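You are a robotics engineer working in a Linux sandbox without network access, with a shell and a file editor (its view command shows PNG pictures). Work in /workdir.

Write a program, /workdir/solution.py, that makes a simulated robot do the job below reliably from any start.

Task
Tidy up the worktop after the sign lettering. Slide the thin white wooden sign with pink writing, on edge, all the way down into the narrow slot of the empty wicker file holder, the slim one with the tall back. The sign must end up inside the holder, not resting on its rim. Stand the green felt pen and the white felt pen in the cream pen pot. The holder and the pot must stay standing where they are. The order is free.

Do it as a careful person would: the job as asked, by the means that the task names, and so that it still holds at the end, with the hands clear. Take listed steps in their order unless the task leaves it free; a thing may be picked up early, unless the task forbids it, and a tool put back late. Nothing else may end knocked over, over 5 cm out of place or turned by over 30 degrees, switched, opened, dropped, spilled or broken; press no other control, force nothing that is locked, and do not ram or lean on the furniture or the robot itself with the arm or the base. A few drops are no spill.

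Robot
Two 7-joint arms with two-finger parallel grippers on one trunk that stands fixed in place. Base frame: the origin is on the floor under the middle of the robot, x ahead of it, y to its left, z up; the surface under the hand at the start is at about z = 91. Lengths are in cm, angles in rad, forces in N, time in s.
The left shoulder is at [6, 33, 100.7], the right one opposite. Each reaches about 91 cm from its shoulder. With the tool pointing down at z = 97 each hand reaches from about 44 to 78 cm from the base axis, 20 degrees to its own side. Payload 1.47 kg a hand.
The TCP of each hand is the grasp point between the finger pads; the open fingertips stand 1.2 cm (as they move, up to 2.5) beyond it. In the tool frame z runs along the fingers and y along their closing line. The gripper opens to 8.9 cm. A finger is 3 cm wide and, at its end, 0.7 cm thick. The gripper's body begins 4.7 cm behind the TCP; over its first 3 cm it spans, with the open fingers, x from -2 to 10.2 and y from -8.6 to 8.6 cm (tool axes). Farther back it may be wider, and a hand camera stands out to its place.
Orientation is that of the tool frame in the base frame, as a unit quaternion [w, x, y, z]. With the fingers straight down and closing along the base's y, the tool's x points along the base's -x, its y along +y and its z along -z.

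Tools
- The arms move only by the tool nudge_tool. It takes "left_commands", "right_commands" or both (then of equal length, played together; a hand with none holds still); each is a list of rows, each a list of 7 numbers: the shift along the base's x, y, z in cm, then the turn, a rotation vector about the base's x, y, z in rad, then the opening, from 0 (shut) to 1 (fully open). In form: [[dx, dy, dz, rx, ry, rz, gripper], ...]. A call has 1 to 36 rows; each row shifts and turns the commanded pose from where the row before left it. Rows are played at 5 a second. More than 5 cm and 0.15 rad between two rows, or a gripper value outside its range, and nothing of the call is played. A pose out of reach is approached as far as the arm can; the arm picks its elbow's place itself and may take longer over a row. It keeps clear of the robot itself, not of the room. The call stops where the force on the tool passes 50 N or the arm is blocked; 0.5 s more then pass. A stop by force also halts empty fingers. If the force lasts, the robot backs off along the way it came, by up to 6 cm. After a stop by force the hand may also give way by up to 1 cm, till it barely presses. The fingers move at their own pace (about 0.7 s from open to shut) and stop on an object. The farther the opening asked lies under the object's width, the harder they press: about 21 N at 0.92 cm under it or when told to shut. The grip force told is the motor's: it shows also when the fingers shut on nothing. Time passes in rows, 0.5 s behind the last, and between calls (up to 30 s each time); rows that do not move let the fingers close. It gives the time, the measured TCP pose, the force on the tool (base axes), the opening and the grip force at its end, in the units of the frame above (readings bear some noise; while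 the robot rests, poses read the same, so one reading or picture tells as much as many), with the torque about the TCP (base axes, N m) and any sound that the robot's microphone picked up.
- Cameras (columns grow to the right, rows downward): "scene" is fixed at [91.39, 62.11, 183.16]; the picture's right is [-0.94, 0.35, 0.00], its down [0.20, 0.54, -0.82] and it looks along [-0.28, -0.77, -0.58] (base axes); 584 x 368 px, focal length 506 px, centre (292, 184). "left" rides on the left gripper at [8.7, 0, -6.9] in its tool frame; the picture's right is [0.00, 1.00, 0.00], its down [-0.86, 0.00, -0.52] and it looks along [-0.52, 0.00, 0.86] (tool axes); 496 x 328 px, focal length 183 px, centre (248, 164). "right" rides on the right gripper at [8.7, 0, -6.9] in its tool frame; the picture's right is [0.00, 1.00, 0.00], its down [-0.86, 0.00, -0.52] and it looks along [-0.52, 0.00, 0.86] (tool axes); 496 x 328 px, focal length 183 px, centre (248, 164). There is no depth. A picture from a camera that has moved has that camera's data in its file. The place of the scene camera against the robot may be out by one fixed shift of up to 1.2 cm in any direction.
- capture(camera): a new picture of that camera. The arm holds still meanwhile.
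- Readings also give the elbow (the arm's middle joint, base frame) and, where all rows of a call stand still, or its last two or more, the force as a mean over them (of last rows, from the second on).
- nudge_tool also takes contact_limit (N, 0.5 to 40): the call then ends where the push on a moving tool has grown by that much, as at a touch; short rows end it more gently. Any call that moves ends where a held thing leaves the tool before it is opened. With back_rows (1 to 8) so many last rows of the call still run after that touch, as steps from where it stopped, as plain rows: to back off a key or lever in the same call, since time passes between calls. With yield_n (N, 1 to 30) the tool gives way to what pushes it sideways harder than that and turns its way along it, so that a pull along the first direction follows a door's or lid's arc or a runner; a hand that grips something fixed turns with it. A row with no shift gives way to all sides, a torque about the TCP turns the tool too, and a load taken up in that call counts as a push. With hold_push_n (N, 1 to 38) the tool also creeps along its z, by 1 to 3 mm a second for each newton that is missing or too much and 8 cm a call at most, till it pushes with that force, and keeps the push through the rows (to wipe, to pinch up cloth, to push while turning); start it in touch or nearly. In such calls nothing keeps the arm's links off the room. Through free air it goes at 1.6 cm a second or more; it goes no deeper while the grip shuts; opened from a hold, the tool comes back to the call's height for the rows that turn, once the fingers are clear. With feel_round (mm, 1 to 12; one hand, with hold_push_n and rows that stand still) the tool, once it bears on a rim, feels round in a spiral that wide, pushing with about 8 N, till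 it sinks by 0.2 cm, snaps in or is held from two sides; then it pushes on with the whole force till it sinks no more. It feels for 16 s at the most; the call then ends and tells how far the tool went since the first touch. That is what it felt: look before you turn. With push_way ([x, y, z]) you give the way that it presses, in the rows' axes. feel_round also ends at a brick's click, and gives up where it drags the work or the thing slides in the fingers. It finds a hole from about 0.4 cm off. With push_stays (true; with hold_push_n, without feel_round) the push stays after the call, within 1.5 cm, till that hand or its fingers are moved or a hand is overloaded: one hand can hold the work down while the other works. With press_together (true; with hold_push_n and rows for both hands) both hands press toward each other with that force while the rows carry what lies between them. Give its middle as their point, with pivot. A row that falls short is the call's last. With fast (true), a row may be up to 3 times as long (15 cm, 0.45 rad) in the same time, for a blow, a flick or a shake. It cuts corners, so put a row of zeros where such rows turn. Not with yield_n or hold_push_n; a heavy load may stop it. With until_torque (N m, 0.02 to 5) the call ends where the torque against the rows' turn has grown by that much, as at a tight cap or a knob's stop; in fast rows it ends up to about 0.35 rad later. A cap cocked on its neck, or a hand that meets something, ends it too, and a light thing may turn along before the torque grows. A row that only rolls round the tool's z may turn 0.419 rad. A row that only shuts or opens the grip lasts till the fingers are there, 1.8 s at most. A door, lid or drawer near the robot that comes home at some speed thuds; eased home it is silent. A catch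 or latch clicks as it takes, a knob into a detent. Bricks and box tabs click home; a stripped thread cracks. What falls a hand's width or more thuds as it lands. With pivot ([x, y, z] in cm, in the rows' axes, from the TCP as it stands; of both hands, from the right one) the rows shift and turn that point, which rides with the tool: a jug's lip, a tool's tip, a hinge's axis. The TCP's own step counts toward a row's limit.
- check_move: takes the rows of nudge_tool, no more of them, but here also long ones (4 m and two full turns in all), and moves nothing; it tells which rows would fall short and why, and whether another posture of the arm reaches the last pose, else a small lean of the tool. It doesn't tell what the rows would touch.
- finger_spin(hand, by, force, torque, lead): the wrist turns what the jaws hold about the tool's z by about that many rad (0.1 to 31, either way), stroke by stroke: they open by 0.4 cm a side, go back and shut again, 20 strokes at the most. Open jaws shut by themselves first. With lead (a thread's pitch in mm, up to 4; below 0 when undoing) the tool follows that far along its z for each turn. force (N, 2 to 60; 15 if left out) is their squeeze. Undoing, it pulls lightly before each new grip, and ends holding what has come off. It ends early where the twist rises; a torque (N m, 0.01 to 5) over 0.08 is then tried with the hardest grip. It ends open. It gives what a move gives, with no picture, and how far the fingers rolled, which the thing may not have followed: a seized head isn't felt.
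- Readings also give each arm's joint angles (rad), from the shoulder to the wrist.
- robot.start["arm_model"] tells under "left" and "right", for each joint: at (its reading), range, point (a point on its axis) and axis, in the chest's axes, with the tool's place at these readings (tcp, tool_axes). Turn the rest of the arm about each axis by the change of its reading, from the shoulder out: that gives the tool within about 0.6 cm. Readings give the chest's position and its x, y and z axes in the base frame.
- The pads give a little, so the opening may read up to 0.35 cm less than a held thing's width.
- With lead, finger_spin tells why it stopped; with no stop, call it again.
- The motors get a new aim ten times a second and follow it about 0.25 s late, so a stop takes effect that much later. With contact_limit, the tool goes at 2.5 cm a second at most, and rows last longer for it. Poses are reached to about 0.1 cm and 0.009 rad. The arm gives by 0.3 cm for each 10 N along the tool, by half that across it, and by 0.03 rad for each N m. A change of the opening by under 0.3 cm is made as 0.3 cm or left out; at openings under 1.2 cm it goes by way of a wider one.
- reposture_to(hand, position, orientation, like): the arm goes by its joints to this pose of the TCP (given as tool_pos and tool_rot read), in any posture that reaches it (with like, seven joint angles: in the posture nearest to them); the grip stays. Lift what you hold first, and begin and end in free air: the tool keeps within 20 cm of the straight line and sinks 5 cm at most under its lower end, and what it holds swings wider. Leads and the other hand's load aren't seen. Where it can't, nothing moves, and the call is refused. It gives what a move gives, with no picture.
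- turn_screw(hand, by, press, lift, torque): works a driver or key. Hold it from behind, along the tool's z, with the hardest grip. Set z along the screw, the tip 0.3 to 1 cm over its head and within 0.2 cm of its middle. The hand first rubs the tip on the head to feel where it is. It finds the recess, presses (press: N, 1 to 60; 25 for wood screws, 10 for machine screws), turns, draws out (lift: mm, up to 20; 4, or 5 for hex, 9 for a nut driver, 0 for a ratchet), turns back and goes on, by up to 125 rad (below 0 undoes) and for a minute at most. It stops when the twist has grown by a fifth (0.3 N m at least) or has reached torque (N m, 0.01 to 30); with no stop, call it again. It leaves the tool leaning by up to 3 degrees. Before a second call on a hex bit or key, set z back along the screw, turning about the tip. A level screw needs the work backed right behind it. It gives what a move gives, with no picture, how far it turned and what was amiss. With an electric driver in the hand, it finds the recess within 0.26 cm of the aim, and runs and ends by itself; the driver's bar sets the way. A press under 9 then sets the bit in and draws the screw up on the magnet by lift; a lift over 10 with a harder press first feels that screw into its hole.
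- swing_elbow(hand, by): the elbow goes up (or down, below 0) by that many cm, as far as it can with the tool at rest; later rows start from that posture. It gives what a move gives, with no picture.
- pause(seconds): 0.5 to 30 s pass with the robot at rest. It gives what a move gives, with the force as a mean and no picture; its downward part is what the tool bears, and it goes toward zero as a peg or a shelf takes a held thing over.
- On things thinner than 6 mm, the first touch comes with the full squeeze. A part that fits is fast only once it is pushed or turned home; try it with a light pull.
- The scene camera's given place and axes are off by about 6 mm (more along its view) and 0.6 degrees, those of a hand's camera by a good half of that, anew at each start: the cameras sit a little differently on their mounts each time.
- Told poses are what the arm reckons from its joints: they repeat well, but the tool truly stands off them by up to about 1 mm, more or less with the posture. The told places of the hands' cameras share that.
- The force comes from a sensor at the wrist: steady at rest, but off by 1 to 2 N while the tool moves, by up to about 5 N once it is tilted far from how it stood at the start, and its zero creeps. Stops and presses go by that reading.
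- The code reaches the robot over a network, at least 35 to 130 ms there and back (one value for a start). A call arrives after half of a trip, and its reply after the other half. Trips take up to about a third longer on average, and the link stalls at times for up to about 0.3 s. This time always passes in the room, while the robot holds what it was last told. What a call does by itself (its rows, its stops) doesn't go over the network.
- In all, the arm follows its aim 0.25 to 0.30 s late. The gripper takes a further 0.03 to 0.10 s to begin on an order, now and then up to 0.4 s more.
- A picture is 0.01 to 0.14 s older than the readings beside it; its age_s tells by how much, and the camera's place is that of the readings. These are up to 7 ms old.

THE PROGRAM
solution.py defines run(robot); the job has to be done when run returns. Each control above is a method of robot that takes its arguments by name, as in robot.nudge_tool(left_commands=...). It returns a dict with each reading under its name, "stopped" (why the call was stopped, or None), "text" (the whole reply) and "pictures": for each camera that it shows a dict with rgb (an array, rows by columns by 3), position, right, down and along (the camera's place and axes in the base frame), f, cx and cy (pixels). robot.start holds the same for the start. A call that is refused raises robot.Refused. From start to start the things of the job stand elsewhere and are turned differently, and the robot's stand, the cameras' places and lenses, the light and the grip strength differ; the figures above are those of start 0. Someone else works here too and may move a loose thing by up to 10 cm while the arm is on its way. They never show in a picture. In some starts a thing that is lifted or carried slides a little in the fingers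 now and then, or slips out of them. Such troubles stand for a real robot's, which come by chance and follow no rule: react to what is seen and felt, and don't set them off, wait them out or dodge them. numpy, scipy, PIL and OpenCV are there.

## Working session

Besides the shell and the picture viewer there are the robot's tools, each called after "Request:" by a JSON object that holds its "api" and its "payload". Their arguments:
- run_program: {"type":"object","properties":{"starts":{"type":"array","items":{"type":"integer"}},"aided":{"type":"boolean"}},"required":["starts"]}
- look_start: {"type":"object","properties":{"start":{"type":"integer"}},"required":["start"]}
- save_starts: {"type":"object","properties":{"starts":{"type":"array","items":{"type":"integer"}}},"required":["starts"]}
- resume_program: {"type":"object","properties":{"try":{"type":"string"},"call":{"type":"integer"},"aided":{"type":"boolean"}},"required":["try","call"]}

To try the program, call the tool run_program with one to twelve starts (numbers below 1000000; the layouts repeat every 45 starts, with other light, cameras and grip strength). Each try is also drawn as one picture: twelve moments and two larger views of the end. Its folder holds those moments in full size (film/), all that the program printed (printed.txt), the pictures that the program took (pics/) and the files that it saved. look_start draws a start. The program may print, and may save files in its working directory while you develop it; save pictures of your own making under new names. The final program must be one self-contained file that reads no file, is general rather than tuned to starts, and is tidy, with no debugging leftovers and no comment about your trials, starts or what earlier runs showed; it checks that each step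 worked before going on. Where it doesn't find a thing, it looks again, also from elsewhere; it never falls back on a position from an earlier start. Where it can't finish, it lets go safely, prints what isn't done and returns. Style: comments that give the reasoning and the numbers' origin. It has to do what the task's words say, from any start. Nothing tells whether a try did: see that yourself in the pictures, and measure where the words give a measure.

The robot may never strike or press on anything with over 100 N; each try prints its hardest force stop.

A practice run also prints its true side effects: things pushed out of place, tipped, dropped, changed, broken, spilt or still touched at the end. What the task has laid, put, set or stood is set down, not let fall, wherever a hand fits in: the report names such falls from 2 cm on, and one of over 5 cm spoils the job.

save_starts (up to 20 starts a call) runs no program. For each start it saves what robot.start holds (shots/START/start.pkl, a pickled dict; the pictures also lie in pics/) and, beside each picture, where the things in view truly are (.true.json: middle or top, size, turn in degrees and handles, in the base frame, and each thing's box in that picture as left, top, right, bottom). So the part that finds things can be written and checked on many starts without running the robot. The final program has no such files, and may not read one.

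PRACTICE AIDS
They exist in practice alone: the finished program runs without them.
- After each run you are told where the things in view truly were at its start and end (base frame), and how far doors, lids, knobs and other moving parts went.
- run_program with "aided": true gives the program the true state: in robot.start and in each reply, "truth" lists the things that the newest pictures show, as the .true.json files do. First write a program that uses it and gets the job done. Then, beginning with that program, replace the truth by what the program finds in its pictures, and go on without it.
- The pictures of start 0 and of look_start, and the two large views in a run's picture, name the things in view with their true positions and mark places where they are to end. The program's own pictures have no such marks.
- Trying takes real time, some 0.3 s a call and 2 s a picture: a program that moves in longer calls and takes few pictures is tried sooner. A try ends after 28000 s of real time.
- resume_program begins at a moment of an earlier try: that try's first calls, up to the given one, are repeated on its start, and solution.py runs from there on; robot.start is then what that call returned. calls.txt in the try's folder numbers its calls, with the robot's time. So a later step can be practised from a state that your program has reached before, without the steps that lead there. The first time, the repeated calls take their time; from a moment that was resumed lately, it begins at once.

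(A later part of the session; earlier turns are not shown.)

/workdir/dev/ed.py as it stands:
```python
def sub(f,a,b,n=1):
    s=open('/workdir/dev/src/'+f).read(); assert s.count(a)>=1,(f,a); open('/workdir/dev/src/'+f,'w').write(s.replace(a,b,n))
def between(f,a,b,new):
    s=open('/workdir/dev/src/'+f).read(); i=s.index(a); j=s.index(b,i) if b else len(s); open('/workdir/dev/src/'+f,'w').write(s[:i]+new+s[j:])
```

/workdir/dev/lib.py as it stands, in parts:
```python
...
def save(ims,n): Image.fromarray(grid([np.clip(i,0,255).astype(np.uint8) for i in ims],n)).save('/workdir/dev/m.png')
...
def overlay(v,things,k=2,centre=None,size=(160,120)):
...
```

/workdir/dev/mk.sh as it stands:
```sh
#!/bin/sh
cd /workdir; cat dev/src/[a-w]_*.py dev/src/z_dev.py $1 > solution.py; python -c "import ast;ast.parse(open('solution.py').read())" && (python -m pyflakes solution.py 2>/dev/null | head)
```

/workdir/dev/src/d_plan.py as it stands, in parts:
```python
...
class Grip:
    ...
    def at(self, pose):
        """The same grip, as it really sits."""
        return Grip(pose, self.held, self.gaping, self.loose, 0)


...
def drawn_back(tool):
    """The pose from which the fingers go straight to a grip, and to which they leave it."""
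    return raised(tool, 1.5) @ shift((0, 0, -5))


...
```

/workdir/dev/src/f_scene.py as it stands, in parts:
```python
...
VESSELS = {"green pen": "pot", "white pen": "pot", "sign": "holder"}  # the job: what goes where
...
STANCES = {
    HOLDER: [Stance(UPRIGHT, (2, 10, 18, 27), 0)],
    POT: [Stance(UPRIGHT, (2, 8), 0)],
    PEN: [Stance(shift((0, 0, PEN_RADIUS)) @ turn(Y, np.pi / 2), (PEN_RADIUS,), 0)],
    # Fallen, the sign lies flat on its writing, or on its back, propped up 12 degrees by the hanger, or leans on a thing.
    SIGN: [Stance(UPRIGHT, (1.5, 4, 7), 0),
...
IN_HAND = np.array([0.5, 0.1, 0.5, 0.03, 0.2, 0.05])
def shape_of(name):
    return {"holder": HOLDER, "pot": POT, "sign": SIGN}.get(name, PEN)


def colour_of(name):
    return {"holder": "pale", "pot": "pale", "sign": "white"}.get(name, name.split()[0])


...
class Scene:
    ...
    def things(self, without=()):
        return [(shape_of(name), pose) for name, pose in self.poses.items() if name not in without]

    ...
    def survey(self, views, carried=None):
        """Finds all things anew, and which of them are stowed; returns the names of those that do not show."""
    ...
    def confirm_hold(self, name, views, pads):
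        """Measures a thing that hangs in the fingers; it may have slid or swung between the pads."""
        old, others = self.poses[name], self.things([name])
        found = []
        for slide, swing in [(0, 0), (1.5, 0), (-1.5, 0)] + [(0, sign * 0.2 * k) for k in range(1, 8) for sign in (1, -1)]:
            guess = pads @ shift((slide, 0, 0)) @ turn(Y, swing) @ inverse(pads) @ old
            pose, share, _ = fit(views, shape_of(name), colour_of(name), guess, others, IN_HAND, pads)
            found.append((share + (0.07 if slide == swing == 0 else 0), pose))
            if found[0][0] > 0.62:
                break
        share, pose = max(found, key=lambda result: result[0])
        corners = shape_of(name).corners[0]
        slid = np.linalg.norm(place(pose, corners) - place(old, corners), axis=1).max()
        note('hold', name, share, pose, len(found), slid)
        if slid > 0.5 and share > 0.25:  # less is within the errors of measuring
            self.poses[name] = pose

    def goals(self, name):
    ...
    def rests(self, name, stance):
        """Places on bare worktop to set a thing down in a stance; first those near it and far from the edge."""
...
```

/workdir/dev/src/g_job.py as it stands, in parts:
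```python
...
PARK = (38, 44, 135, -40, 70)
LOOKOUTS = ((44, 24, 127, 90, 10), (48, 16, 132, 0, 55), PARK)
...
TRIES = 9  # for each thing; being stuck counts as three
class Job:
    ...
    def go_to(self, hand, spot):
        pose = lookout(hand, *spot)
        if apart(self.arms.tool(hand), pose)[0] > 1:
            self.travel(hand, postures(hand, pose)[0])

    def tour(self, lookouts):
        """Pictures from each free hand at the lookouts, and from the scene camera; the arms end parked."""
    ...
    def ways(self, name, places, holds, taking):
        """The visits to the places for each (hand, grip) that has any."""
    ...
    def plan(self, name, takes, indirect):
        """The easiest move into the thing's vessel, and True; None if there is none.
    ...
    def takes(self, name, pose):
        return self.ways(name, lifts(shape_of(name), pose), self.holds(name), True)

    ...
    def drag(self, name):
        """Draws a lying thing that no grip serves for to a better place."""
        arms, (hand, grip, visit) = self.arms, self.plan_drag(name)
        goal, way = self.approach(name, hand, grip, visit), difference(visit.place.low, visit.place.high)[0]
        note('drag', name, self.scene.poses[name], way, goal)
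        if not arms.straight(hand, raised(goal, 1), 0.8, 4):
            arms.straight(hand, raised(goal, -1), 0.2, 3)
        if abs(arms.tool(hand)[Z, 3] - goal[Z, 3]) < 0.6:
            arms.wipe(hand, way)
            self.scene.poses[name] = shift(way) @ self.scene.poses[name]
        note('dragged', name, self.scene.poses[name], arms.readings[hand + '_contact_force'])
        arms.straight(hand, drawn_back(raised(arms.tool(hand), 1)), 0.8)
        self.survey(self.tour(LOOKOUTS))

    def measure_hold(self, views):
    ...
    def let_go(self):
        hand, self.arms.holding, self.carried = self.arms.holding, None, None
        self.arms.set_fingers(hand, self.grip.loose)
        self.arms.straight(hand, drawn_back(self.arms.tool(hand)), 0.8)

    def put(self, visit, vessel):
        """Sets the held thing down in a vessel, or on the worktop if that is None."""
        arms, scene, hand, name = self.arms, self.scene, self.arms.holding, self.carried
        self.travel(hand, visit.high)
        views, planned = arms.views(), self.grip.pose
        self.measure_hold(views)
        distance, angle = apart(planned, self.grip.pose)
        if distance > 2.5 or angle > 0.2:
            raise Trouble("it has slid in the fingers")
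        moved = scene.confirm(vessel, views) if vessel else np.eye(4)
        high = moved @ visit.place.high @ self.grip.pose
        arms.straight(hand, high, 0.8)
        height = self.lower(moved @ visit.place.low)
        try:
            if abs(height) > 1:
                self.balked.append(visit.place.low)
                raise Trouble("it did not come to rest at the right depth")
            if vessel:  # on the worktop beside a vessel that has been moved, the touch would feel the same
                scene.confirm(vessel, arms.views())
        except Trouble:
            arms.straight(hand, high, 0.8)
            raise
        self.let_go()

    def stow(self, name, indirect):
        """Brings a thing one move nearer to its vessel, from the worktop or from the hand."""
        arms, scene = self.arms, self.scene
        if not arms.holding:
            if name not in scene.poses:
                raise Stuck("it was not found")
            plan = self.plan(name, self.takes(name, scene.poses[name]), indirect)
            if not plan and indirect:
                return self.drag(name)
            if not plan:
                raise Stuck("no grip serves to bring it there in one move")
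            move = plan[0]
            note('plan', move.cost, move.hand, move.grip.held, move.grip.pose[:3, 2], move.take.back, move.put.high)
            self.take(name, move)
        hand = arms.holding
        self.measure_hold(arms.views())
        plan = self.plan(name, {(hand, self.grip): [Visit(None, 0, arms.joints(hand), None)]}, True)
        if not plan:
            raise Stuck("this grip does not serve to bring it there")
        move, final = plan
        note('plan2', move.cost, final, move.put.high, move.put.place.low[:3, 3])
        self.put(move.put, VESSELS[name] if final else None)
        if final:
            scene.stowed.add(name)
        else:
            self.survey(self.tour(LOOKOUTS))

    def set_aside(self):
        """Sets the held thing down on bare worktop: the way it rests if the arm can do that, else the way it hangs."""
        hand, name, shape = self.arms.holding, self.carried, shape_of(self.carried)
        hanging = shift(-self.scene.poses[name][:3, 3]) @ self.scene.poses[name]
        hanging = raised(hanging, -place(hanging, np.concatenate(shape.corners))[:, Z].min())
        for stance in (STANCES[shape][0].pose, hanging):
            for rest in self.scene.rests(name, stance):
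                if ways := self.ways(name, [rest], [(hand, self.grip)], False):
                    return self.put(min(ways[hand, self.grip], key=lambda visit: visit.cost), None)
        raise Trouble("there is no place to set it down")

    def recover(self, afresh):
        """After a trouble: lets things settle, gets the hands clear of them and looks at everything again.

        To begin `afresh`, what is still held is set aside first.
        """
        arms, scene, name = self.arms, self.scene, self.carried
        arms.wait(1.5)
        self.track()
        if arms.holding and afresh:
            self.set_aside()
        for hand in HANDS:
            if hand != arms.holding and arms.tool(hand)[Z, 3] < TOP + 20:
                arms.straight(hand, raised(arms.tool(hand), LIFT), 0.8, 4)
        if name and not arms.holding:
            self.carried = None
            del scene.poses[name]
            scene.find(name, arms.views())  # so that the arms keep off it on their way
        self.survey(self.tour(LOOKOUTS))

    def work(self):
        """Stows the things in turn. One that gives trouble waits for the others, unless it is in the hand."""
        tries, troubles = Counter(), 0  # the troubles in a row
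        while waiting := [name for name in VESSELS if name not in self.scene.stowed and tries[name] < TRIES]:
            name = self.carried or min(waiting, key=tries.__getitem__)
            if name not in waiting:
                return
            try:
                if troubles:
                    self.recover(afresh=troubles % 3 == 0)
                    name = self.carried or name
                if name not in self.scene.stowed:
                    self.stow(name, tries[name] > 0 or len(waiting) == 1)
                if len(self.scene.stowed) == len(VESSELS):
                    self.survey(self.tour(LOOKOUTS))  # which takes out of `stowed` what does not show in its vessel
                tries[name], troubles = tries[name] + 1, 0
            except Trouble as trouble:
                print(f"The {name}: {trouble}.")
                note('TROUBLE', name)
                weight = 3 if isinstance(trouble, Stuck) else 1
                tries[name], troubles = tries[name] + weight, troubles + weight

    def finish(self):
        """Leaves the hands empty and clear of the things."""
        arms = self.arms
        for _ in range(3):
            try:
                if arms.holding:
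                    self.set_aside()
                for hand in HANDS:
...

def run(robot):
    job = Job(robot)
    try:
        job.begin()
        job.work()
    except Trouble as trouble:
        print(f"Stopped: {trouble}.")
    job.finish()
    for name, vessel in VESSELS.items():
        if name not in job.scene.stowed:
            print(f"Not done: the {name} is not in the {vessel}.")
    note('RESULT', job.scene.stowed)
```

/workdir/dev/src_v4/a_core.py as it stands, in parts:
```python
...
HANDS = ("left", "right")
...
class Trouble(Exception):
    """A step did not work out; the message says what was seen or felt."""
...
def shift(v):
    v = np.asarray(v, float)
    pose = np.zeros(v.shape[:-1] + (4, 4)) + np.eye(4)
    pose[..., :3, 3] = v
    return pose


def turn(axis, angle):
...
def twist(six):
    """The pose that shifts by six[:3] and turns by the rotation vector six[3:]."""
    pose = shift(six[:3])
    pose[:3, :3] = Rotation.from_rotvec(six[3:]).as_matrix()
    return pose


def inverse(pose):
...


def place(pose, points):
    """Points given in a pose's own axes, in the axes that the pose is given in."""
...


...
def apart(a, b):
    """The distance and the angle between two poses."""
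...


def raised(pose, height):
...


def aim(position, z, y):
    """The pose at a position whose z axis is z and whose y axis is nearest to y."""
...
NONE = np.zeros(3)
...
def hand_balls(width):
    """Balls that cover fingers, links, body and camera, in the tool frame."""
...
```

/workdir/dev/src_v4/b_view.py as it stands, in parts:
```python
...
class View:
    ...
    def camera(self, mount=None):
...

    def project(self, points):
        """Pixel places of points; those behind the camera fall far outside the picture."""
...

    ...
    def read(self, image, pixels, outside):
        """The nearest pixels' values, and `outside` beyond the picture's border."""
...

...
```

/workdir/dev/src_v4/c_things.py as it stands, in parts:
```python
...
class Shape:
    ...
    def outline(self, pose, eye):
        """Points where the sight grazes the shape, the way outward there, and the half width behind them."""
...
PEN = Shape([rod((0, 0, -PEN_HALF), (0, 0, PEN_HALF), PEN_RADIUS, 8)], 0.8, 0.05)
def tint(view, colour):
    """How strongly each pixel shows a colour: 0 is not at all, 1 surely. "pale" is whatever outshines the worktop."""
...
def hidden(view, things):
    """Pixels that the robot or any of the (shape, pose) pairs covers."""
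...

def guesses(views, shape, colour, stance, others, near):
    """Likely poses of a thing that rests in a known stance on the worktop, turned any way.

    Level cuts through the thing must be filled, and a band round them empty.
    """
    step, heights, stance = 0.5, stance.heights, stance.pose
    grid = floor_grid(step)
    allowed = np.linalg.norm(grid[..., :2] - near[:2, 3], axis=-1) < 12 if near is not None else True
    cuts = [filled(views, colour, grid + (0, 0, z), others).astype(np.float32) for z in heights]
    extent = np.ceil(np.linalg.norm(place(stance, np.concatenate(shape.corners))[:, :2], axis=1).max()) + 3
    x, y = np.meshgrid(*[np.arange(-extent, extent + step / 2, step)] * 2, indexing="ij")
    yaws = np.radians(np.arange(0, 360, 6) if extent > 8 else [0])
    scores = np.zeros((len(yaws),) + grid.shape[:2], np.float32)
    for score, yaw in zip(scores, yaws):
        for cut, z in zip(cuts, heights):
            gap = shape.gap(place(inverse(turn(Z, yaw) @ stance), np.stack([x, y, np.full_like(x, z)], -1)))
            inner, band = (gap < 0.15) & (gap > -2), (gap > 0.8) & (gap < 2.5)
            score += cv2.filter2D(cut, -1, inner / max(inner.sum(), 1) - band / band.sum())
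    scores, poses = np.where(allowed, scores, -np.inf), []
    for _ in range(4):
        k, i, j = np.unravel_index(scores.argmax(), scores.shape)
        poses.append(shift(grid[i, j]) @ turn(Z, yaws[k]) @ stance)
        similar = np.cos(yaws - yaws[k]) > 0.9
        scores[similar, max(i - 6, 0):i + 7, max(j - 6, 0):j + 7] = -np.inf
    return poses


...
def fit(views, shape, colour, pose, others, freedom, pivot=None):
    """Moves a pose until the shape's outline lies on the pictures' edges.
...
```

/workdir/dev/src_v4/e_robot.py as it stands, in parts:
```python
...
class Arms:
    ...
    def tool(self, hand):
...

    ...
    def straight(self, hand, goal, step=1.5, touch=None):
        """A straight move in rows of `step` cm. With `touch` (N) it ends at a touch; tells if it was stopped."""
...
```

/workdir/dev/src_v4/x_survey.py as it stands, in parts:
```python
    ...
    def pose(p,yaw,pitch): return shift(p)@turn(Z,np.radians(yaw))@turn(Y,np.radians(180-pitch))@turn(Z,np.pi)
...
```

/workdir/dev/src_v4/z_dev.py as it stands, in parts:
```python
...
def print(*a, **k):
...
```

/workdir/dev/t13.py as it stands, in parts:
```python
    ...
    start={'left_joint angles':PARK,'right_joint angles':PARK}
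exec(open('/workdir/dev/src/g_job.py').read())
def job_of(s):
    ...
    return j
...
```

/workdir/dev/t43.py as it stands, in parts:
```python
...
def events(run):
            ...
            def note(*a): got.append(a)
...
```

```bash
cd /workdir && cat > dev/t44.py <<'E'
exec(open('/workdir/dev/t43.py').read().split("if __name__")[0])
ims=[]
for run,cs in(('runs/025_start11',(119,182)),('runs/025_start18',(122,344))):
    for c,n,vs,pads,true,S in events(run):
        if c in cs:
            for v in vs:
                near=np.linalg.norm(v.camera()[:3,3]-true[:3,3])<25
                ims.append(overlay(v,[(PEN,true)],*( (1,true[:3,3],(320,240)) if near else (3.2,true[:3,3],(100,75)))))
            print(c,[ (v.name,)+tuple(np.round(fit([v],PEN,'white',true,S.things([n]),IN_HAND*.1,pads)[1:],2)) for v in vs])
save(ims,3)
E
python dev/t44.py
```

```text
119 [('scene', np.float64(0.09), np.float64(1.0)), ('left', np.float64(0.05), np.float64(31.0)), ('right', np.float64(0.24), np.float64(23.0))]
182 [('scene', np.float64(0.15), np.float64(3.0)), ('left', np.float64(0.0), np.float64(27.0)), ('right', np.float64(0.28), np.float64(22.0))]
122 [('scene', np.float64(0.42), np.float64(21.0)), ('left', np.float64(0.03), np.float64(25.0)), ('right', np.float64(0.03), np.float64(21.0))]
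344 [('scene', np.float64(0.76), np.float64(32.0)), ('left', np.float64(0.0), np.float64(31.0)), ('right', np.float64(0.09), np.float64(23.0))]
```

View /workdir/dev/m.png

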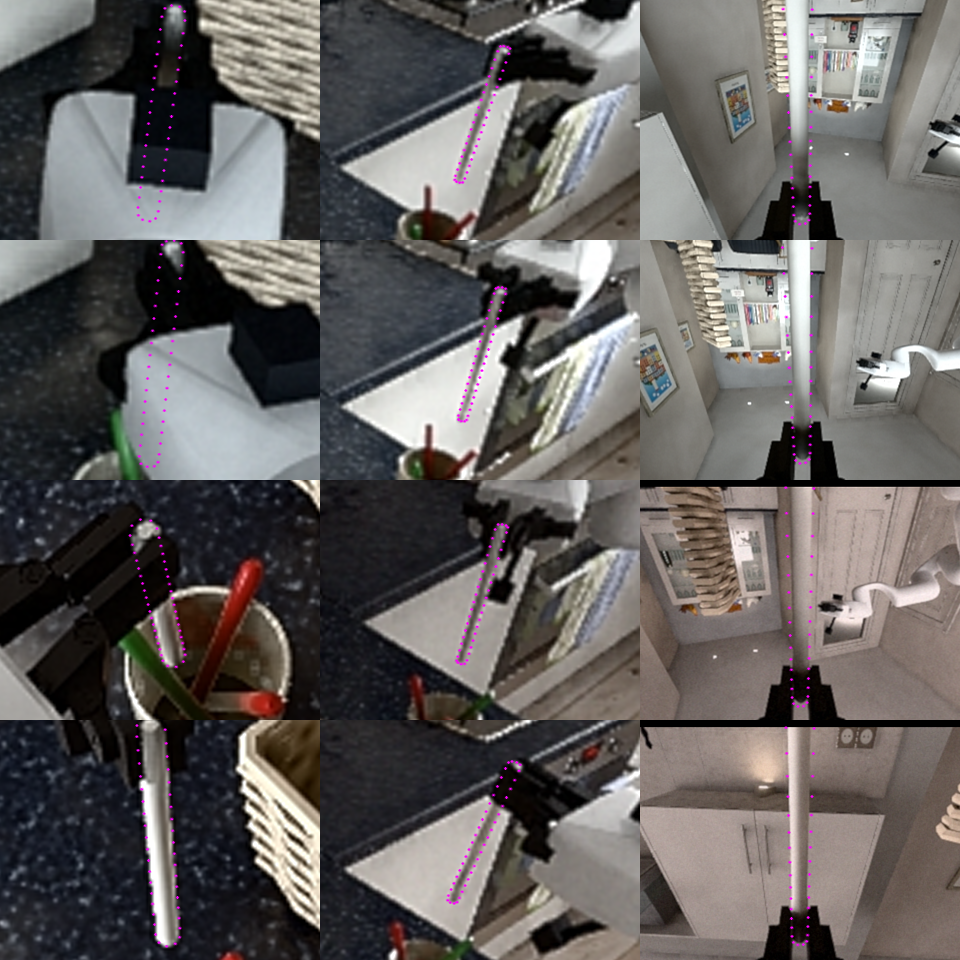

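```bash
cd /workdir && python - <<'E'
exec(open('/workdir/dev/ed.py').read())
sub('c_things.py','def guesses(','''def missing(views, shape, colour, pose, others):
    """The largest share of a thing that any picture shows to be without its colour."""
    shares = []
    for view in views:
        points, outward, depth = shape.outline(pose, view.camera()[:3, 3])
        image = np.where(hidden(view, others), 1, cv2.dilate(tint(view, colour), np.ones((3, 3))))
        shares.append((view.read(image, view.project(points - outward * depth.clip(max=0.5)[:, None]), 1) < 0.3).mean())
    return max(shares)


def guesses(''')
sub('f_scene.py','''        note('hold', name, share, pose, len(found), slid)
        if slid > 0.5 and share > 0.25:  # less is within the errors of measuring
            self.poses[name] = pose
''','''        # A white thing in front of pale walls shows few edges, and chance likenesses are then
        # as good. So a poor fit counts only if the thing is seen to be gone from where it was.
        needed = 0.35 if missing(views, shape_of(name), colour_of(name), old, others) > 0.2 else 0.62
        note('hold', name, share, pose, len(found), slid, missing(views, shape_of(name), colour_of(name), old, others))
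        if slid > 0.5 and share > needed:  # a smaller slide is within the errors of measuring
            self.poses[name] = pose
''')
E
OMP_NUM_THREADS=1 python dev/t43.py runs/025_start{11,18,2,3} runs/022_start{1,40,34} | grep up
```

```text
025_start11 119 up 0.53 0.02 e 0.0/-0.0 | 0.53 0.02 e 2.5/ 0.2 | 0.53 0.05 e 6.1/ 1.8
025_start11 139 up 0.50 0.02 e 0.0/ 0.0 | 0.48 0.00 e 2.5/ 0.2 | 0.50 0.05 e 6.0/ 1.8
025_start11 182 up 0.28 0.00 e 0.0/ 0.0 | 0.31 0.00 e 2.5/ 0.2 | 0.39 0.00 e 6.1/ 1.8
025_start11 203 up 0.30 0.00 e 0.0/-0.0 | 0.27 0.00 e 2.5/ 0.2 | 0.40 0.00 e 6.0/ 1.8
025_start11 223 up 0.29 0.00 e 0.0/-0.0 | 0.31 0.00 e 2.5/ 0.2 | 0.39 0.00 e 6.0/ 1.8
025_start18 122 up 0.33 0.27 e 0.0/ 0.0 | 0.33 0.27 e 2.6/ 0.2 | 0.30 0.41 e 6.1/ 1.8
025_start18 146 up 0.39 0.25 e 0.5/-1.4 | 0.32 0.27 e 2.6/ 0.2 | 0.32 0.57 e 6.1/ 1.8
025_start18 164 up 0.58 0.23 e 0.0/ 0.0 | 0.58 0.23 e 0.3/-0.2 | 0.52 0.09 e 6.1/ 1.8
025_start18 188 up 0.53 0.23 e 1.0/-0.5 | 0.54 0.23 e 1.0/-0.5 | 0.47 0.09 e 6.1/ 1.8
025_start18 192 up 0.53 0.23 e 1.8/-0.2 | 0.54 0.23 e 1.8/-0.2 | 0.46 0.09 e 6.2/ 1.8
025_start18 223 up 0.74 0.14 e 0.0/-0.0 | 0.74 0.66 e 0.1/-0.0 | 0.68 0.43 e 0.1/-0.0
025_start18 247 up 0.83 0.23 e 0.0/ 0.0 | 0.84 0.55 e 0.0/ 0.1 | 0.76 0.50 e 0.0/ 0.1
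025_start18 257 up 0.50 0.27 e 0.4/-0.5 | 0.50 0.27 e 0.4/-0.5 | 0.43 0.41 e 0.5/-0.5
025_start18 281 up 0.48 0.25 e 0.6/-0.4 | 0.50 0.27 e 0.6/-0.4 | 0.43 0.43 e 0.6/-0.4
025_start18 286 up 0.45 0.25 e 0.0/-0.0 | 0.46 0.43 e 1.1/-0.3 | 0.39 0.39 e 1.3/-0.2
025_start18 310 up 0.70 0.23 e 0.0/ 0.0 | 0.71 0.25 e 0.4/ 0.1 | 0.67 0.18 e 0.3/ 0.1
025_start18 334 up 0.71 0.23 e 0.0/-0.0 | 0.64 0.23 e 0.1/ 0.1 | 0.64 0.20 e 0.0/ 0.0
025_start18 344 up 0.53 0.23 e 3.0/-0.1 | 0.54 0.23 e 3.0/-0.1 | 0.47 0.30 e 3.0/-0.1
025_start18 367 up 0.51 0.23 e 4.9/-1.1 | 0.51 0.20 e 4.5/ 0.6 | 0.48 0.30 e 4.5/ 0.7
025_start18 391 up 0.51 0.14 e 0.0/ 0.0 | 0.52 0.18 e 2.6/ 0.2 | 0.45 0.27 e 0.5/-0.7
025_start2 114 up 0.46 0.00 e 0.0/-0.0 | 0.46 0.02 e 2.5/ 0.1 | 0.46 0.41 e 0.2/-0.1
025_start3 167 up 0.70 0.07 e 0.0/ 0.0 | 0.71 0.48 e 0.5/-0.2 | 0.71 0.66 e 0.5/-0.2
022_start1 129 up 0.81 0.00 e 0.0/ 0.0 | 0.83 0.41 e 0.2/ 0.1 | 0.75 0.36 e 0.2/ 0.1
022_start40 222 up 0.89 0.00 e 0.0/-0.0 | 0.89 0.55 e 0.3/ 0.1 | 0.82 0.36 e 0.3/ 0.2
022_start34 172 up 0.64 0.16 e 0.0/ 0.0 | 0.64 0.39 e 0.2/ 0.0 | 0.58 0.36 e 0.2/ 0.0
```

```bash
cd /workdir && python - <<'E'
exec(open('/workdir/dev/ed.py').read())
sub('f_scene.py','old, others) > 0.2 else 0.62','old, others) > 0.33 else 0.62')
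between('g_job.py','    def set_aside(self):','    def recover(','''    def plan_aside(self):
        """A visit that sets the held thing on bare worktop, as nearly the way it rests as the grip allows; or None."""
        hand, name, shape = self.arms.holding, self.carried, shape_of(self.carried)
        balls = hand_balls(self.grip.loose)
        for share in (0, 0.15, 0.3, 0.5, 1):  # of the way from how it rests to how it hangs
            up = (1 - share) * STANCES[shape][0].pose[Z, :3] + share * self.scene.poses[name][Z, :3]
            stance = inverse(aim(NONE, up, (0.1, 1, 0)))
            lowest = place(stance, np.concatenate(shape.corners))[:, Z].min()
            fingers = (place(stance @ self.grip.pose, balls[:, :3])[:, Z] - 1.2 * balls[:, 3]).min()
            for rest in self.scene.rests(name, raised(stance, -min(lowest, fingers))) if fingers > lowest - 0.8 else ():
                if ways := self.ways(name, [rest], [(hand, self.grip)], False):
                    return min(ways[hand, self.grip], key=lambda visit: visit.cost)
        return None

    def set_aside(self):
        """Empties the hand: on bare worktop if it can, or else straight down on what is below."""
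        arms, name = self.arms, self.carried
        for _ in range(3):
            try:
                if arms.holding and (visit := self.plan_aside()):
                    self.put(visit, None)
            except Trouble as trouble:
                print(f"In setting the {name} aside: {trouble}.")
        if arms.holding:
            arms.straight(arms.holding, raised(arms.tool(arms.holding), -40), 0.5, 2.5)
            self.let_go()

''')
between('g_job.py','    def work(self):','def run(robot)','''    def work(self):
        """Stows the things in turn. One that gives trouble waits for the others, unless it is in the hand."""
        tries, troubles = Counter(), 0  # the troubles in a row
        while waiting := [name for name in VESSELS if name not in self.scene.stowed and tries[name] < TRIES]:
            name = self.carried if self.carried in waiting else min(waiting, key=tries.__getitem__)
            try:
                if troubles:
                    self.recover(afresh=troubles % 3 == 0 or self.carried != name)
                if name not in self.scene.stowed:
                    self.stow(name, tries[name] > 0 or len(waiting) == 1)
                    self.survey(self.tour(LOOKOUTS))  # takes out of `stowed` what does not show in its vessel
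                tries[name], troubles = tries[name] + 1, 0
            except Trouble as trouble:
                print(f"The {name}: {trouble}.")
                note('TROUBLE', name)
                weight = 3 if isinstance(trouble, Stuck) else 1
                tries[name], troubles = tries[name] + weight, troubles + weight

    def finish(self):
        """Leaves the hands empty and clear of the things."""
        for hand in sorted(HANDS, key=lambda hand: hand != self.arms.holding):
            try:
                self.set_aside()
                self.go_to(hand, PARK)
            except Trouble as trouble:
                print(f"In finishing: {trouble}.")


''')
sub('g_job.py','''        if final:
            scene.stowed.add(name)
        else:
            self.survey(self.tour(LOOKOUTS))
''','''        if final:
            scene.stowed.add(name)
''')
sub('g_job.py','''        arms.straight(hand, drawn_back(raised(arms.tool(hand), 1)), 0.8)
        self.survey(self.tour(LOOKOUTS))
''','''        arms.straight(hand, drawn_back(raised(arms.tool(hand), 1)), 0.8)
''')
E
cat > dev/t45.py <<'E'
exec(open('/workdir/dev/t13.py').read().split("\ndef one")[0])
def one(s):
    rng=np.random.default_rng(s); out=[]
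    for n in 'white pen','sign':
        j=job_of(s); S=j.scene; p=j.plan(n,j.takes(n,S.poses[n]),False)
        if not p: continue
        m=p[0]; tool=m.put.place.high@m.grip.pose; pads=tool@shift((0,0,1))
        for sw in 0,.3,-.3,1,-1:
            t=time.time()
            S.poses[n]=pads@twist(np.r_[rng.normal(0,.3),0,rng.normal(0,.3),0,sw,0])@inverse(pads)@m.put.place.high
            j.carried,j.grip,j.arms.holding=n,m.grip.at(inverse(S.poses[n])@tool),m.hand
            v=j.plan_aside()
            out.append(f"{n[0]}{sw}:"+(f"{np.degrees(np.arccos(np.clip(v.place.low[2,:3]@STANCES[shape_of(n)][0].pose[2,:3],-1,1))):.0f}" if v else 'NONE')+f"/{time.time()-t:.0f}s")
    return f"{s:2d} "+' '.join(out)
if __name__=='__main__':
    import multiprocessing as mp
    with mp.Pool(2) as pool:
        for r in pool.imap(one,list(map(int,sys.argv[1:]))): print(r,flush=True)
E
OMP_NUM_THREADS=1 python dev/t45.py 18 11 3 28 0 7
```

```text
18 w0:0/0s w0.3:0/0s w-0.3:19/1s w1:22/0s w-1:0/0s s0:0/0s s0.3:0/0s s-0.3:0/0s s1:0/0s s-1:0/0s
11 w0:0/0s w0.3:0/0s w-0.3:0/0s w1:22/0s w-1:4/0s
 3 w0:0/0s w0.3:0/0s w-0.3:0/0s w1:22/0s w-1:0/0s s0:0/0s s0.3:0/0s s-0.3:0/0s s1:0/0s s-1:0/0s
28 w0:0/0s w0.3:0/0s w-0.3:9/1s w1:20/0s w-1:0/0s s0:0/0s s0.3:0/0s s-0.3:0/0s s1:0/0s s-1:0/0s
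 0 w0:0/0s w0.3:0/0s w-0.3:0/0s w1:19/0s w-1:0/0s s0:0/0s s0.3:0/0s s-0.3:0/0s s1:0/0s s-1:16/1s
 7 w0:0/0s w0.3:0/0s w-0.3:0/0s w1:18/0s w-1:0/0s s0:0/0s s0.3:0/0s s-0.3:0/0s s1:0/0s s-1:16/1s
```

```bash
cd /workdir && python - <<'E'
exec(open('/workdir/dev/ed.py').read())
sub('g_job.py','''        arms.straight(hand, high, 0.8)
        height = self.lower''','''        arms.straight(hand, high, 0.8)
        if apart(arms.tool(hand), high)[0] > 0.5:
            self.balked.append(visit.place.low)
            raise Trouble("the arm does not get over the place")
        height = self.lower''')
E
sh dev/mk.sh
```

```text
(no output)
```

Request:
{"api": "run_program", "payload": {"starts": [11,18,28,42,13,38,20,22], "aided": true}}

```text
start 11: the program ran to its end; ended at 848 s after 627 calls; force stops 0; side effects: none; picture: runs/029_start11/film.png
truly, at the start (base frame, cm): felt pen middle [60.5, -16.0, 91.5], turned 0.0 degrees; felt pen middle [57.0, -12.1, 91.5], turned 0.0 degrees; wooden plaque middle [66.1, 24.0, 98.7], turned -147.0 degrees; felt pen middle [66.6, -6.8, 98.5], turned -110.0 degrees; felt pen middle [68.6, -5.8, 98.5], turned -110.0 degrees; pen pot middle [68.1, -7.3, 96.0], turned 160.0 degrees
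truly, at the end (base frame, cm): felt pen middle [68.4, -9.5, 98.2], turned 149.0 degrees; band pot top [68.1, -7.3, 91.4], turned 160.0 degrees; felt pen middle [66.4, -9.3, 98.5], turned 88.0 degrees; wooden plaque middle [88.2, 15.1, 98.9], turned 127.0 degrees
truly, parts that move: peninsula cupboard door turns from 0 (shut) to 88 (open) degrees: 0 at the start, 0 to 0 on the way, 0 at the end
                                                                                                                                                                                                                                                                                                                                                                                                                                                                                                                                                                                                                                                                                                                                                                                                                                                                                                                                                                                                                                                                                                                                                                                                                                                                                                                                                                                                                                                                                                                                                                                                                                                                                                                                                                                                                                                                                                                                                                                                                                                                          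                                                                                                                                                                                                                                                                    274s The sign: no grip serves to bring it there in one move.|353s The white pen: it was not found.|REST|545s The white pen: it was not found.|656s The sign: the sign does not show where it was. 
END r2.2t21 r2.6t11 r1.6t0 r1.6t0 cpu 155 pics 168

start 18: the program ran to its end; ended at 334 s after 261 calls; force stops 0; side effects: none; picture: runs/029_start18/film.png
truly, at the start (base frame, cm): felt pen middle [55.5, -16.0, 91.5], turned 0.0 degrees; band pot top [61.8, -1.9, 91.4], turned -113.0 degrees; felt pen middle [52.0, -12.1, 91.5], turned 0.0 degrees; wooden plaque middle [47.3, 34.4, 98.7], turned 105.0 degrees; felt pen middle [60.3, -1.3, 98.5], turned -23.0 degrees; felt pen middle [61.2, -3.4, 98.5], turned -23.0 degrees; pen pot middle [61.8, -1.9, 96.0], turned -113.0 degrees; leaflet basket middle [59.2, 15.9, 105.8], turned -75.0 degrees
truly, at the end (base frame, cm): felt pen middle [64.1, -0.7, 98.4], turned -168.0 degrees; felt pen middle [64.1, -3.3, 98.5], turned -168.0 degrees; wooden plaque middle [58.8, 14.1, 99.3], turned -179.0 degrees
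truly, parts that move: peninsula cupboard door turns from 0 (shut) to 88 (open) degrees: 0 at the start, 0 to 0 on the way, 0 at the end
                                                                                                                                                                                                                                                                                                                                                                                                                                                                                                                                                                                                                                                                                                                                                                                                                                                                                                                                                                                                                                                                                                                                                                                                                                                                                                                                                                                                                                                                                                                                                                                                                                                                                                                                                                                                                                                                                                                                                                                                                                                                                                                                                                                                                                                                                                                                                      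                                                                                                                                                                     
END r2.6t13 r2.7t9 r1.6t0 r1.6t0 sign[ 1.6 -0.9  8.3] t0 cpu 35 pics 76

start 28: the program ran to its end; ended at 442 s after 400 calls; force stops 0; side effects: none; picture: runs/029_start28/film.png
truly, at the start (base frame, cm): felt pen middle [60.5, -16.0, 91.5], turned 0.0 degrees; band pot top [86.0, 2.6, 91.4], turned -77.0 degrees; felt pen middle [57.0, -12.1, 91.5], turned 0.0 degrees; wooden plaque middle [46.5, 29.0, 98.7], turned -8.0 degrees; leaflet basket top [59.3, 9.2, 91.6], turned 35.0 degrees; leaflet basket middle [59.3, 9.2, 105.8], turned 35.0 degrees
truly, at the end (base frame, cm): felt pen middle [84.8, 0.3, 98.5], turned 82.0 degrees; band pot top [86.0, 2.6, 91.4], turned -77.0 degrees; felt pen middle [84.2, 4.5, 98.4], turned 117.0 degrees; wooden plaque middle [61.2, 9.4, 99.3], turned -69.0 degrees
truly, parts that move: peninsula cupboard door turns from 0 (shut) to 88 (open) degrees: 0 at the start, 0 to 0 on the way, 0 at the end
                                                                                                                                                                                                                                                                                                                                                                                                                                                                                                                                                                                                                                                                                                                                                                                                                                                                                                                                                                                                                                                                                                                                                                                                                                                                              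                                                                                                                                                                                                                                                                                                                                                                                                                                                                                                                                                                                                                                                                                                                                                                                                                                                                                                                                                                                                                                                                                                                    61s The green pen: the green pen does not show where it was.|282s The green pen: SLIP.|332s The green pen: the green pen does not show where it was. 
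END sign[ 1.7 -0.9  8.3] t0 cpu 45 pics 121

start 42: the program ran to its end; ended at 371 s after 302 calls; force stops 0; side effects: none; picture: runs/029_start42/film.png
truly, at the start (base frame, cm): felt pen middle [55.5, -16.0, 91.5], turned 0.0 degrees; band pot top [79.8, -2.6, 91.4], turned -118.0 degrees; felt pen middle [52.0, -12.1, 91.5], turned 0.0 degrees; wooden plaque middle [75.8, 17.6, 98.7], turned 28.0 degrees; leaflet basket top [53.5, 3.3, 91.6], turned -88.0 degrees; leaflet basket middle [53.5, 3.3, 105.8], turned -88.0 degrees
truly, at the end (base frame, cm): felt pen middle [81.8, -4.1, 98.4], turned 156.0 degrees; band pot top [79.8, -2.6, 91.4], turned -118.0 degrees; felt pen middle [78.0, -4.3, 98.5], turned 175.0 degrees; wooden plaque middle [51.9, 6.4, 98.9], turned 16.0 degrees
truly, parts that move: peninsula cupboard door turns from 0 (shut) to 88 (open) degrees: 0 at the start, 0 to 0 on the way, 0 at the end
                                                                                                                                                                                                                                                                                                                                                                                                                                                                                                                                                                                                                                                                                                                                                                                                                                                                                                                                                                                                                                                                                                                                                                                                                                                                                                                                                                                                                                                                        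                                                                                                                                                                                                                                                                                                                                                                                                                                                                                                                                                                                                                                                                                                                                                                                                                                                                                                                                                                                                                     171s The white pen: the white pen has been moved by 9 cm. 
END sign[-3.2 -1.5  7.9] t10 cpu 34 pics 89

start 13: the program ran to its end; ended at 389 s after 319 calls; force stops 0; side effects: none; picture: runs/029_start13/film.png
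truly, at the start (base frame, cm): felt pen middle [55.5, -21.0, 91.5], turned 0.0 degrees; band pot top [77.8, -11.5, 91.4], turned -159.0 degrees; felt pen middle [52.0, -17.1, 91.5], turned 0.0 degrees; wooden plaque middle [42.1, 7.6, 98.7], turned -71.0 degrees
truly, at the end (base frame, cm): felt pen middle [80.3, -11.5, 98.4], turned 150.0 degrees; band pot top [77.8, -11.5, 91.4], turned -159.0 degrees; felt pen middle [78.3, -14.0, 98.4], turned -35.0 degrees; wooden plaque middle [77.7, 17.9, 99.3], turned 32.0 degrees
truly, parts that move: peninsula cupboard door turns from 0 (shut) to 88 (open) degrees: 0 at the start, 0 to 0 on the way, 0 at the end
                                                                                                                                                                                                                                                                                                                                                                                                                                                                                                                                                                                                                                                                                                                                                                                                                                                                                                                                                                                                                                                                                                                                                                                                                                                                                                                                                                                                                                                                                                                                                                                                                                                                                                                                                                                        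                                                                                                                                                                                                                                                                                                                                                                                                                                                                                                                                                                                                                                                                                                                                           243s The sign: SLIP. 
END sign[ 1.5 -0.9  8.3] t0 cpu 61 pics 92

start 38: the program ran to its end; ended at 360 s after 302 calls; force stops 0; side effects: pen was dropped, not set down; picture: runs/029_start38/film.png
truly, at the start (base frame, cm): felt pen middle [60.5, -16.0, 91.5], turned 0.0 degrees; band pot top [85.8, -11.9, 91.4], turned -166.0 degrees; felt pen middle [57.0, -12.1, 91.5], turned 0.0 degrees; wooden plaque middle [50.6, 32.1, 98.7], turned -25.0 degrees; leaflet basket middle [51.6, 8.3, 105.8], turned 67.0 degrees
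truly, at the end (base frame, cm): felt pen middle [87.1, -14.2, 98.5], turned 106.0 degrees; band pot top [85.8, -11.9, 91.4], turned -166.0 degrees; felt pen middle [69.1, 2.0, 91.5], turned 137.0 degrees; wooden plaque middle [53.2, 9.5, 99.3], turned -37.0 degrees
truly, parts that move: peninsula cupboard door turns from 0 (shut) to 88 (open) degrees: 0 at the start, 0 to 0 on the way, 0 at the end
                                                                                                                                                                                                                                                                                                                                                                                                                                                                                                                                                                                                                                                                                                                                                                                                                                                                                                                                                                                                                                                                                                                                                                                                                                                                                                                                                                                                                                                                                                                                                                                                                                                                                                                                                                                                                                                                                                                                                                                                                                                                        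                                                                                                                                                                              171s The white pen: SLIP.|204s The white pen: the fingers can neither grip it nor drag it nearer.|321s The white pen: the fingers can neither grip it nor drag it nearer.|360s The white pen: the fingers can neither grip it nor drag it nearer.|360s Not done: the white pen is not in the pot. 
END sign[ 1.7 -1.   8.3] t0 cpu 37 pics 87

start 20: the program ran to its end; ended at 281 s after 246 calls; force stops 0; side effects: none; picture: runs/029_start20/film.png
truly, at the start (base frame, cm): felt pen middle [45.6, -11.7, 91.5], turned -45.0 degrees; band pot top [73.1, -32.1, 91.4], turned 82.0 degrees; felt pen middle [45.9, -6.4, 91.5], turned -45.0 degrees; wooden plaque middle [75.3, 32.0, 98.7], turned 26.0 degrees; leaflet basket middle [67.8, 4.8, 105.8], turned 120.0 degrees; felt pen middle [73.4, -30.5, 98.5], turned 172.0 degrees
truly, at the end (base frame, cm): felt pen middle [71.3, -34.0, 98.4], turned 43.0 degrees; band pot top [73.1, -32.1, 91.4], turned 82.0 degrees; felt pen middle [70.6, -31.5, 98.5], turned 32.0 degrees; wooden plaque middle [67.9, 6.5, 99.3], turned 16.0 degrees
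                                                                                                                                                                                                                                                                                                                                                                                                                                                                                                                                                                                                                                                                                                                                                                                                                                                                                                                                                                                                                                                                                                                                                                                                                                                                                                                                                                                                                                                                                                                                                                                                                                                                                                                                                                                                                                                                                                                                                                                                                                                                                                                                                                                                                                                                                                                                                                                                                                                                                                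                           
END r2.6t11 r2.6t9 r1.6t0 r1.6t0 sign[ 1.4 -0.9  8.3] t0 cpu 36 pics 76

start 22: the program ran to its end; ended at 555 s after 449 calls; force stops 0; side effects: none; picture: runs/029_start22/film.png
truly, at the start (base frame, cm): felt pen middle [65.5, -21.0, 91.5], turned 0.0 degrees; band pot top [84.5, -10.5, 91.4], turned 104.0 degrees; felt pen middle [62.0, -17.1, 91.5], turned 0.0 degrees; wooden plaque middle [49.5, 30.8, 98.7], turned 55.0 degrees; leaflet basket middle [65.4, 11.9, 105.8], turned 99.0 degrees
truly, at the end (base frame, cm): felt pen middle [82.0, -10.5, 98.4], turned 121.0 degrees; band pot top [84.5, -10.5, 91.4], turned 104.0 degrees; felt pen middle [84.5, -13.0, 98.5], turned 108.0 degrees; wooden plaque middle [65.9, 13.7, 99.3], turned -5.0 degrees
truly, parts that move: peninsula cupboard door turns from 0 (shut) to 88 (open) degrees: 0 at the start, 0 to 0 on the way, 0 at the end
                                                                                                                                                                                                                                                                                                                                                                                                                                                                                                                                                                                                                                                                                                                                                                                                                                                                                                                                                                                                                                                                                                                                                                                                                                                                                                                                                                                                                                                                         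                                                                                                                                                                                                                                                                                                                                                                                                                                                                                                                                                                                                                                                                                                                                                                                                                                                                                                                                        74s The green pen: SLIP.|211s The white pen: the white pen does not show where it was.|273s The sign: SLIP.|430s The white pen: SLIP. 
END sign[ 1.7 -0.8  8.3] t0 cpu 81 pics 140
```

```bash
cd /workdir && cat dev/t30.py; sed 's/  */ /g' runs/029_start11/printed.txt | grep -E "white pen|TROUBLE|^The|plan" | grep -v "^\[[0-9]\{2\}|" | cut -c1-175 | head -60
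```

```text
exec(open('/workdir/dev/t13.py').read().split("if __name__")[0])
def prep(s):
    j=job_of(s); S=j.scene; g=floor_grid(1.0)[...,:2]; e=S.poses['green pen'][1,3]-5.6
    S.inland=np.minimum(np.minimum(g[...,1]-e,e+67-g[...,1]),92-remoteness(g)); j.e=e
    return j
def solve(j,n):
    S=j.scene; out=[]
    for leg in range(4):
        try:
            if p:=j.plan(n,j.takes(n,S.poses[n]),True):
                m,final=p; S.poses[n]=m.put.place.low
                out.append(f"{'put' if final else 'rest'}{m.cost:.0f}")
                if final: return True,out
            else:
                h,g,v=j.plan_drag(n); S.poses[n]=v.place.high; out.append(f'drag{np.linalg.norm((v.place.high-v.place.low)[:3,3]):.0f}')
        except Stuck: break
    return False,out
if __name__=='__main__':
    kind=sys.argv[1]
    for seed in range(int(sys.argv[2]),int(sys.argv[3])):
        r=np.random.default_rng(seed); s=seed%45; j=prep(s); S=j.scene
        while True:
            if kind=='sign':
                n='sign'; t=min(r.uniform(size=2)); a,b=S.poses[n],S.poses['holder']
                yaw=np.arctan2(a[1,0],a[0,0])+t*r.uniform(-2,2)+r.normal(0,.2); k=1 if r.uniform()<.75 else 2
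                p=a[:3,3]*(1-t)+b[:3,3]*t+np.r_[r.normal(0,3+4*t,2),0]
                P=shift(p)@turn(Z,yaw)@shift((0,-6 if k==1 else 6,0))@STANCES[SIGN][k].pose; W=[n]
            else:
                n='white pen'; t=r.uniform(.3,1); a,b=S.poses[n],S.poses['pot']; k=0
                p=a[:3,3]*(1-t)+b[:3,3]*t+np.r_[r.normal(0,3+7*t,2),0]; p[2]=TOP
                P=shift(p)@turn(Z,r.uniform(0,6.3))@STANCES[PEN][0].pose; W=[n,'green pen']
            B=thing_balls(shape_of(n),np.eye(4)); gap=room(P,B,S.boxes(W)); c=place(P,B[:,:3]).mean(0)
            if gap>-0.4 and j.e+1<c[1]<j.e+66: break
        S.poses[n]=P
        for pen in ('green pen','white pen'):
            if pen!=n:
                G=S.goals(pen); S.poses[pen]=min(G,key=lambda p:p.cost).low; S.stowed.add(pen)
        t0=time.time(); ok,out=solve(j,n)
        print(seed,'OK ' if ok else 'BAD',f'k{k} d{remoteness(c):.0f} gap{gap:.1f}',' '.join(out),f'{time.time()-t0:.0f}s',flush=True)
[119|147] find white pen 1.02 <[ 57.02 -12.04 91.55] x[ 0. -0. -1.] z[ 0. -1. 0.]> [1.02 0.95 0.95] ERR [0.02 0.06 0.05] true yaw 0.0 tilt 89
[119|147] plan 4.74 right 1.00 [ 0.97 0. -0.25] [ 0.52 0.15 -0.39 1.79 0.33 1.19 1.59] [ 0.87 0.19 -0.13 1.9 1.24 -0.81 -0.83]
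[128|164] find white pen 0.93 <[ 56.98 -11.99 91.55] x[ 0. -0. -1.] z[ 0. -1. 0.]> [0.93 0.86 0.85] ERR [-0.02 0.11 0.05] true yaw 0.0 tilt 89
[133|168] find white pen 0.91 <[ 57.02 -11.99 91.55] x[ 0. -0. -1.] z[ 0. -1. 0.]> [0.91 0.84 0.84] ERR [0.02 0.11 0.05] true yaw 0.0 tilt 89
[134|170] shut white pen 1.08 [-0.1, -0.3, 0.4] TRUE ['[68.4, -9.5, 98.2] y149.0 t20', '[57.0, -12.1, 91.5] y0.0 t89', '[66.6, -6.8, 98.5] y-110.0 t0', '[68.6, -5.8, 98.5] y-1
[138|172] hold white pen 0.82 <[ 56.97 -12.26 96.63] x[-0. -0.03 -1. ] z[ 0. -1. 0.03]> 1 0.37 0.07 ERR [-0.03 -0.16 0.13] true yaw 0.0 tilt 89
[138|172] plan2 4.11 True [ 0.87 0.19 -0.13 1.9 1.24 -0.81 -0.83] [66.34 -9.11 98.43]
[156|190] hold white pen 0.60 <[ 66.57 -9.21 113.87] x[ 0.99 -0.06 0.1 ] z[-0.11 -0.12 0.99]> 17 0.39 0.14 ERR [-0.03 -0.01 -0.03] true yaw 87.0 tilt 10
[159|201] down white pen True <[66.3 -9.07 98.41] x[ 0.99 -0.06 0.13] z[-0.13 -0.13 0.98]> [-0.01 0.04 -0.02] [-1.1, -0.6, 1.7] ERR [-0.2 0.03 -0.09] true yaw 87.0 tilt 10
[195|239] inpot white pen 0.16 TRUE ['[68.4, -9.5, 98.2] y149.0 t21', '[66.4, -9.3, 98.5] y88.0 t11']
[195|239] find white pen 0.43 <[38.72 24.58 91.55] x[-0. -0. -1.] z[-0.01 -1. 0. ]> [0.35 0.43 0.41] ERR [-27.68 33.88 -6.95] true yaw 88.0 tilt 11
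[195|239] inpot white pen 0.16 TRUE ['[68.4, -9.5, 98.2] y149.0 t21', '[66.4, -9.3, 98.5] y88.0 t11']
[222|274] find white pen 0.45 <[38.78 34.58 91.55] x[-0. -0. -1.] z[-0. -1. 0.]> [0.44 0.45 0.29] ERR [-27.62 43.88 -6.95] true yaw 88.0 tilt 11
[222|274] inpot white pen 0.13 TRUE ['[68.4, -9.5, 98.2] y149.0 t21', '[66.4, -9.3, 98.5] y88.0 t11']
The sign: no grip serves to bring it there in one move.
[222|274] TROUBLE sign TRUE ['[66.1, 24.0, 98.7] y-147.0 t0']
[254|316] find white pen 0.43 <[38.75 25.03 91.55] x[ 0. 0. -1.] z[0.01 1. 0. ]> [0.34 0.43 0.42] ERR [-27.65 34.33 -6.95] true yaw 88.0 tilt 11
[254|316] inpot white pen 0.14 TRUE ['[68.4, -9.5, 98.2] y149.0 t21', '[66.4, -9.3, 98.5] y88.0 t11']
[281|353] find white pen 0.43 <[38.78 33.44 91.55] x[-0. -0. -1.] z[-0. -1. 0.]> [0.42 0.43 0.3 ] ERR [-27.62 42.74 -6.95] true yaw 88.0 tilt 11
[281|353] inpot white pen 0.11 TRUE ['[68.4, -9.5, 98.2] y149.0 t21', '[66.4, -9.3, 98.5] y88.0 t11']
The white pen: it was not found.
[281|353] TROUBLE white pen TRUE ['[68.4, -9.5, 98.2] y149.0 t21', '[66.4, -9.3, 98.5] y88.0 t11']
[313|397] find white pen 0.43 <[38.7 25.88 91.55] x[ 0. -0. -1.] z[ 0. -1. 0.]> [0.33 0.43 0.41] ERR [-27.7 35.18 -6.95] true yaw 88.0 tilt 11
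[313|397] inpot white pen 0.12 TRUE ['[68.4, -9.5, 98.2] y149.0 t21', '[66.4, -9.3, 98.5] y88.0 t11']
[340|431] find white pen 0.45 <[38.75 33.37 91.55] x[ 0. -0. -1.] z[ 0. -1. 0.]> [0.44 0.45 0.28] ERR [-27.65 42.67 -6.95] true yaw 88.0 tilt 11
[340|431] inpot white pen 0.11 TRUE ['[68.4, -9.5, 98.2] y149.0 t21', '[66.4, -9.3, 98.5] y88.0 t11']
[340|431] plan 1.09 left 2.70 [ 0. 0.42 -0.91] [-0.08 0.24 0.1 1.39 0.35 1.28 -1.03] [-0.04 0.29 -0.09 1.27 0.45 1.68 -1.8 ]
[356|455] plan2 1.02 False [-0.04 0.29 -0.09 1.27 0.45 1.68 -1.8 ] [60. 31. 91.]
[399|505] find white pen 0.47 <[38.75 21.14 91.55] x[-0. -0. -1.] z[-0. -1. 0.]> [0.46 0.47 0.39] ERR [-27.65 30.44 -6.95] true yaw 88.0 tilt 11
[399|505] inpot white pen 0.19 TRUE ['[68.4, -9.5, 98.2] y149.0 t21', '[66.4, -9.3, 98.5] y88.0 t11']
[426|545] find white pen 0.45 <[38.75 -3.85 91.55] x[-0. 0. -1.] z[-0.01 1. 0. ]> [0.42 0.45 0.44] ERR [-27.65 5.45 -6.95] true yaw 88.0 tilt 11
[426|545] inpot white pen 0.15 TRUE ['[68.4, -9.5, 98.2] y149.0 t21', '[66.4, -9.3, 98.5] y88.0 t11']
The white pen: it was not found.
[426|545] TROUBLE white pen TRUE ['[68.4, -9.5, 98.2] y149.0 t21', '[66.4, -9.3, 98.5] y88.0 t11']
[458|596] find white pen 0.45 <[38.79 20.87 91.55] x[ 0. 0. -1.] z[0. 1. 0.]> [0.45 0.44 0.38] ERR [-27.61 30.17 -6.95] true yaw 88.0 tilt 11
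[458|596] inpot white pen 0.17 TRUE ['[68.4, -9.5, 98.2] y149.0 t21', '[66.4, -9.3, 98.5] y88.0 t11']
[486|636] find white pen 0.45 <[38.75 -3.96 91.55] x[-0. 0. -1.] z[-0.01 1. 0. ]> [0.41 0.45 0.44] ERR [-27.65 5.34 -6.95] true yaw 88.0 tilt 11
[486|636] inpot white pen 0.14 TRUE ['[68.4, -9.5, 98.2] y149.0 t21', '[66.4, -9.3, 98.5] y88.0 t11']
[486|636] plan 8.15 left 2.70 [ 0. -0.97 -0.26] [ 0.87 0.57 -0.31 1.38 -1. 1.86 -1.11] [ 0.74 1.01 -0.83 0.71 -0.77 0.82 -1.67]
The sign: the sign does not show where it was.
[494|656] TROUBLE sign TRUE ['[59.8, 29.5, 98.7] y173.0 t0']
[527|702] find white pen 0.45 <[38.8 20.69 91.55] x[ 0. 0. -1.] z[0. 1. 0.]> [0.38 0.45 0.45] ERR [-27.6 29.99 -6.95] true yaw 88.0 tilt 11
[527|702] inpot white pen 0.18 TRUE ['[68.4, -9.5, 98.2] y149.0 t21', '[66.4, -9.3, 98.5] y88.0 t11']
[554|742] find white pen 0.45 <[38.77 -3.98 91.55] x[-0. 0. -1.] z[-0.01 1. 0. ]> [0.44 0.45 0.44] ERR [-27.63 5.32 -6.95] true yaw 88.0 tilt 11
[554|742] inpot white pen 0.17 TRUE ['[68.4, -9.5, 98.2] y149.0 t21', '[66.4, -9.3, 98.5] y88.0 t11']
[554|742] plan 8.08 left 2.70 [ 0. -0.97 -0.26] [ 0.87 0.56 -0.31 1.38 -1. 1.86 -1.11] [ 0.75 1.01 -0.84 0.72 -0.76 0.81 -1.67]
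[572|780] plan2 7.44 True [ 0.75 1.01 -0.84 0.72 -0.76 0.81 -1.67] [90.73 16.84 91.6 ]
[627|848] find white pen 0.48 <[38.79 20.81 91.55] x[ 0. 0. -1.] z[0. 1. 0.]> [0.48 0.48 0.37] ERR [-27.61 30.11 -6.95] true yaw 88.0 tilt 11
[627|848] inpot white pen 0.20 <[67.03 -9.15 98.14] x[0.97 0. 0.25] z[-0.24 -0.2 0.95]> ERR [ 0.63 0.15 -0.36] true yaw 88.0 tilt 11
[627|848] RESULT {'green pen', 'white pen', 'sign'}
 274s The sign: no grip serves to bring it there in one move.|353s The white pen: it was not found.|REST|545s The white pen: it was not found.|656s The sign: the sign does not
```

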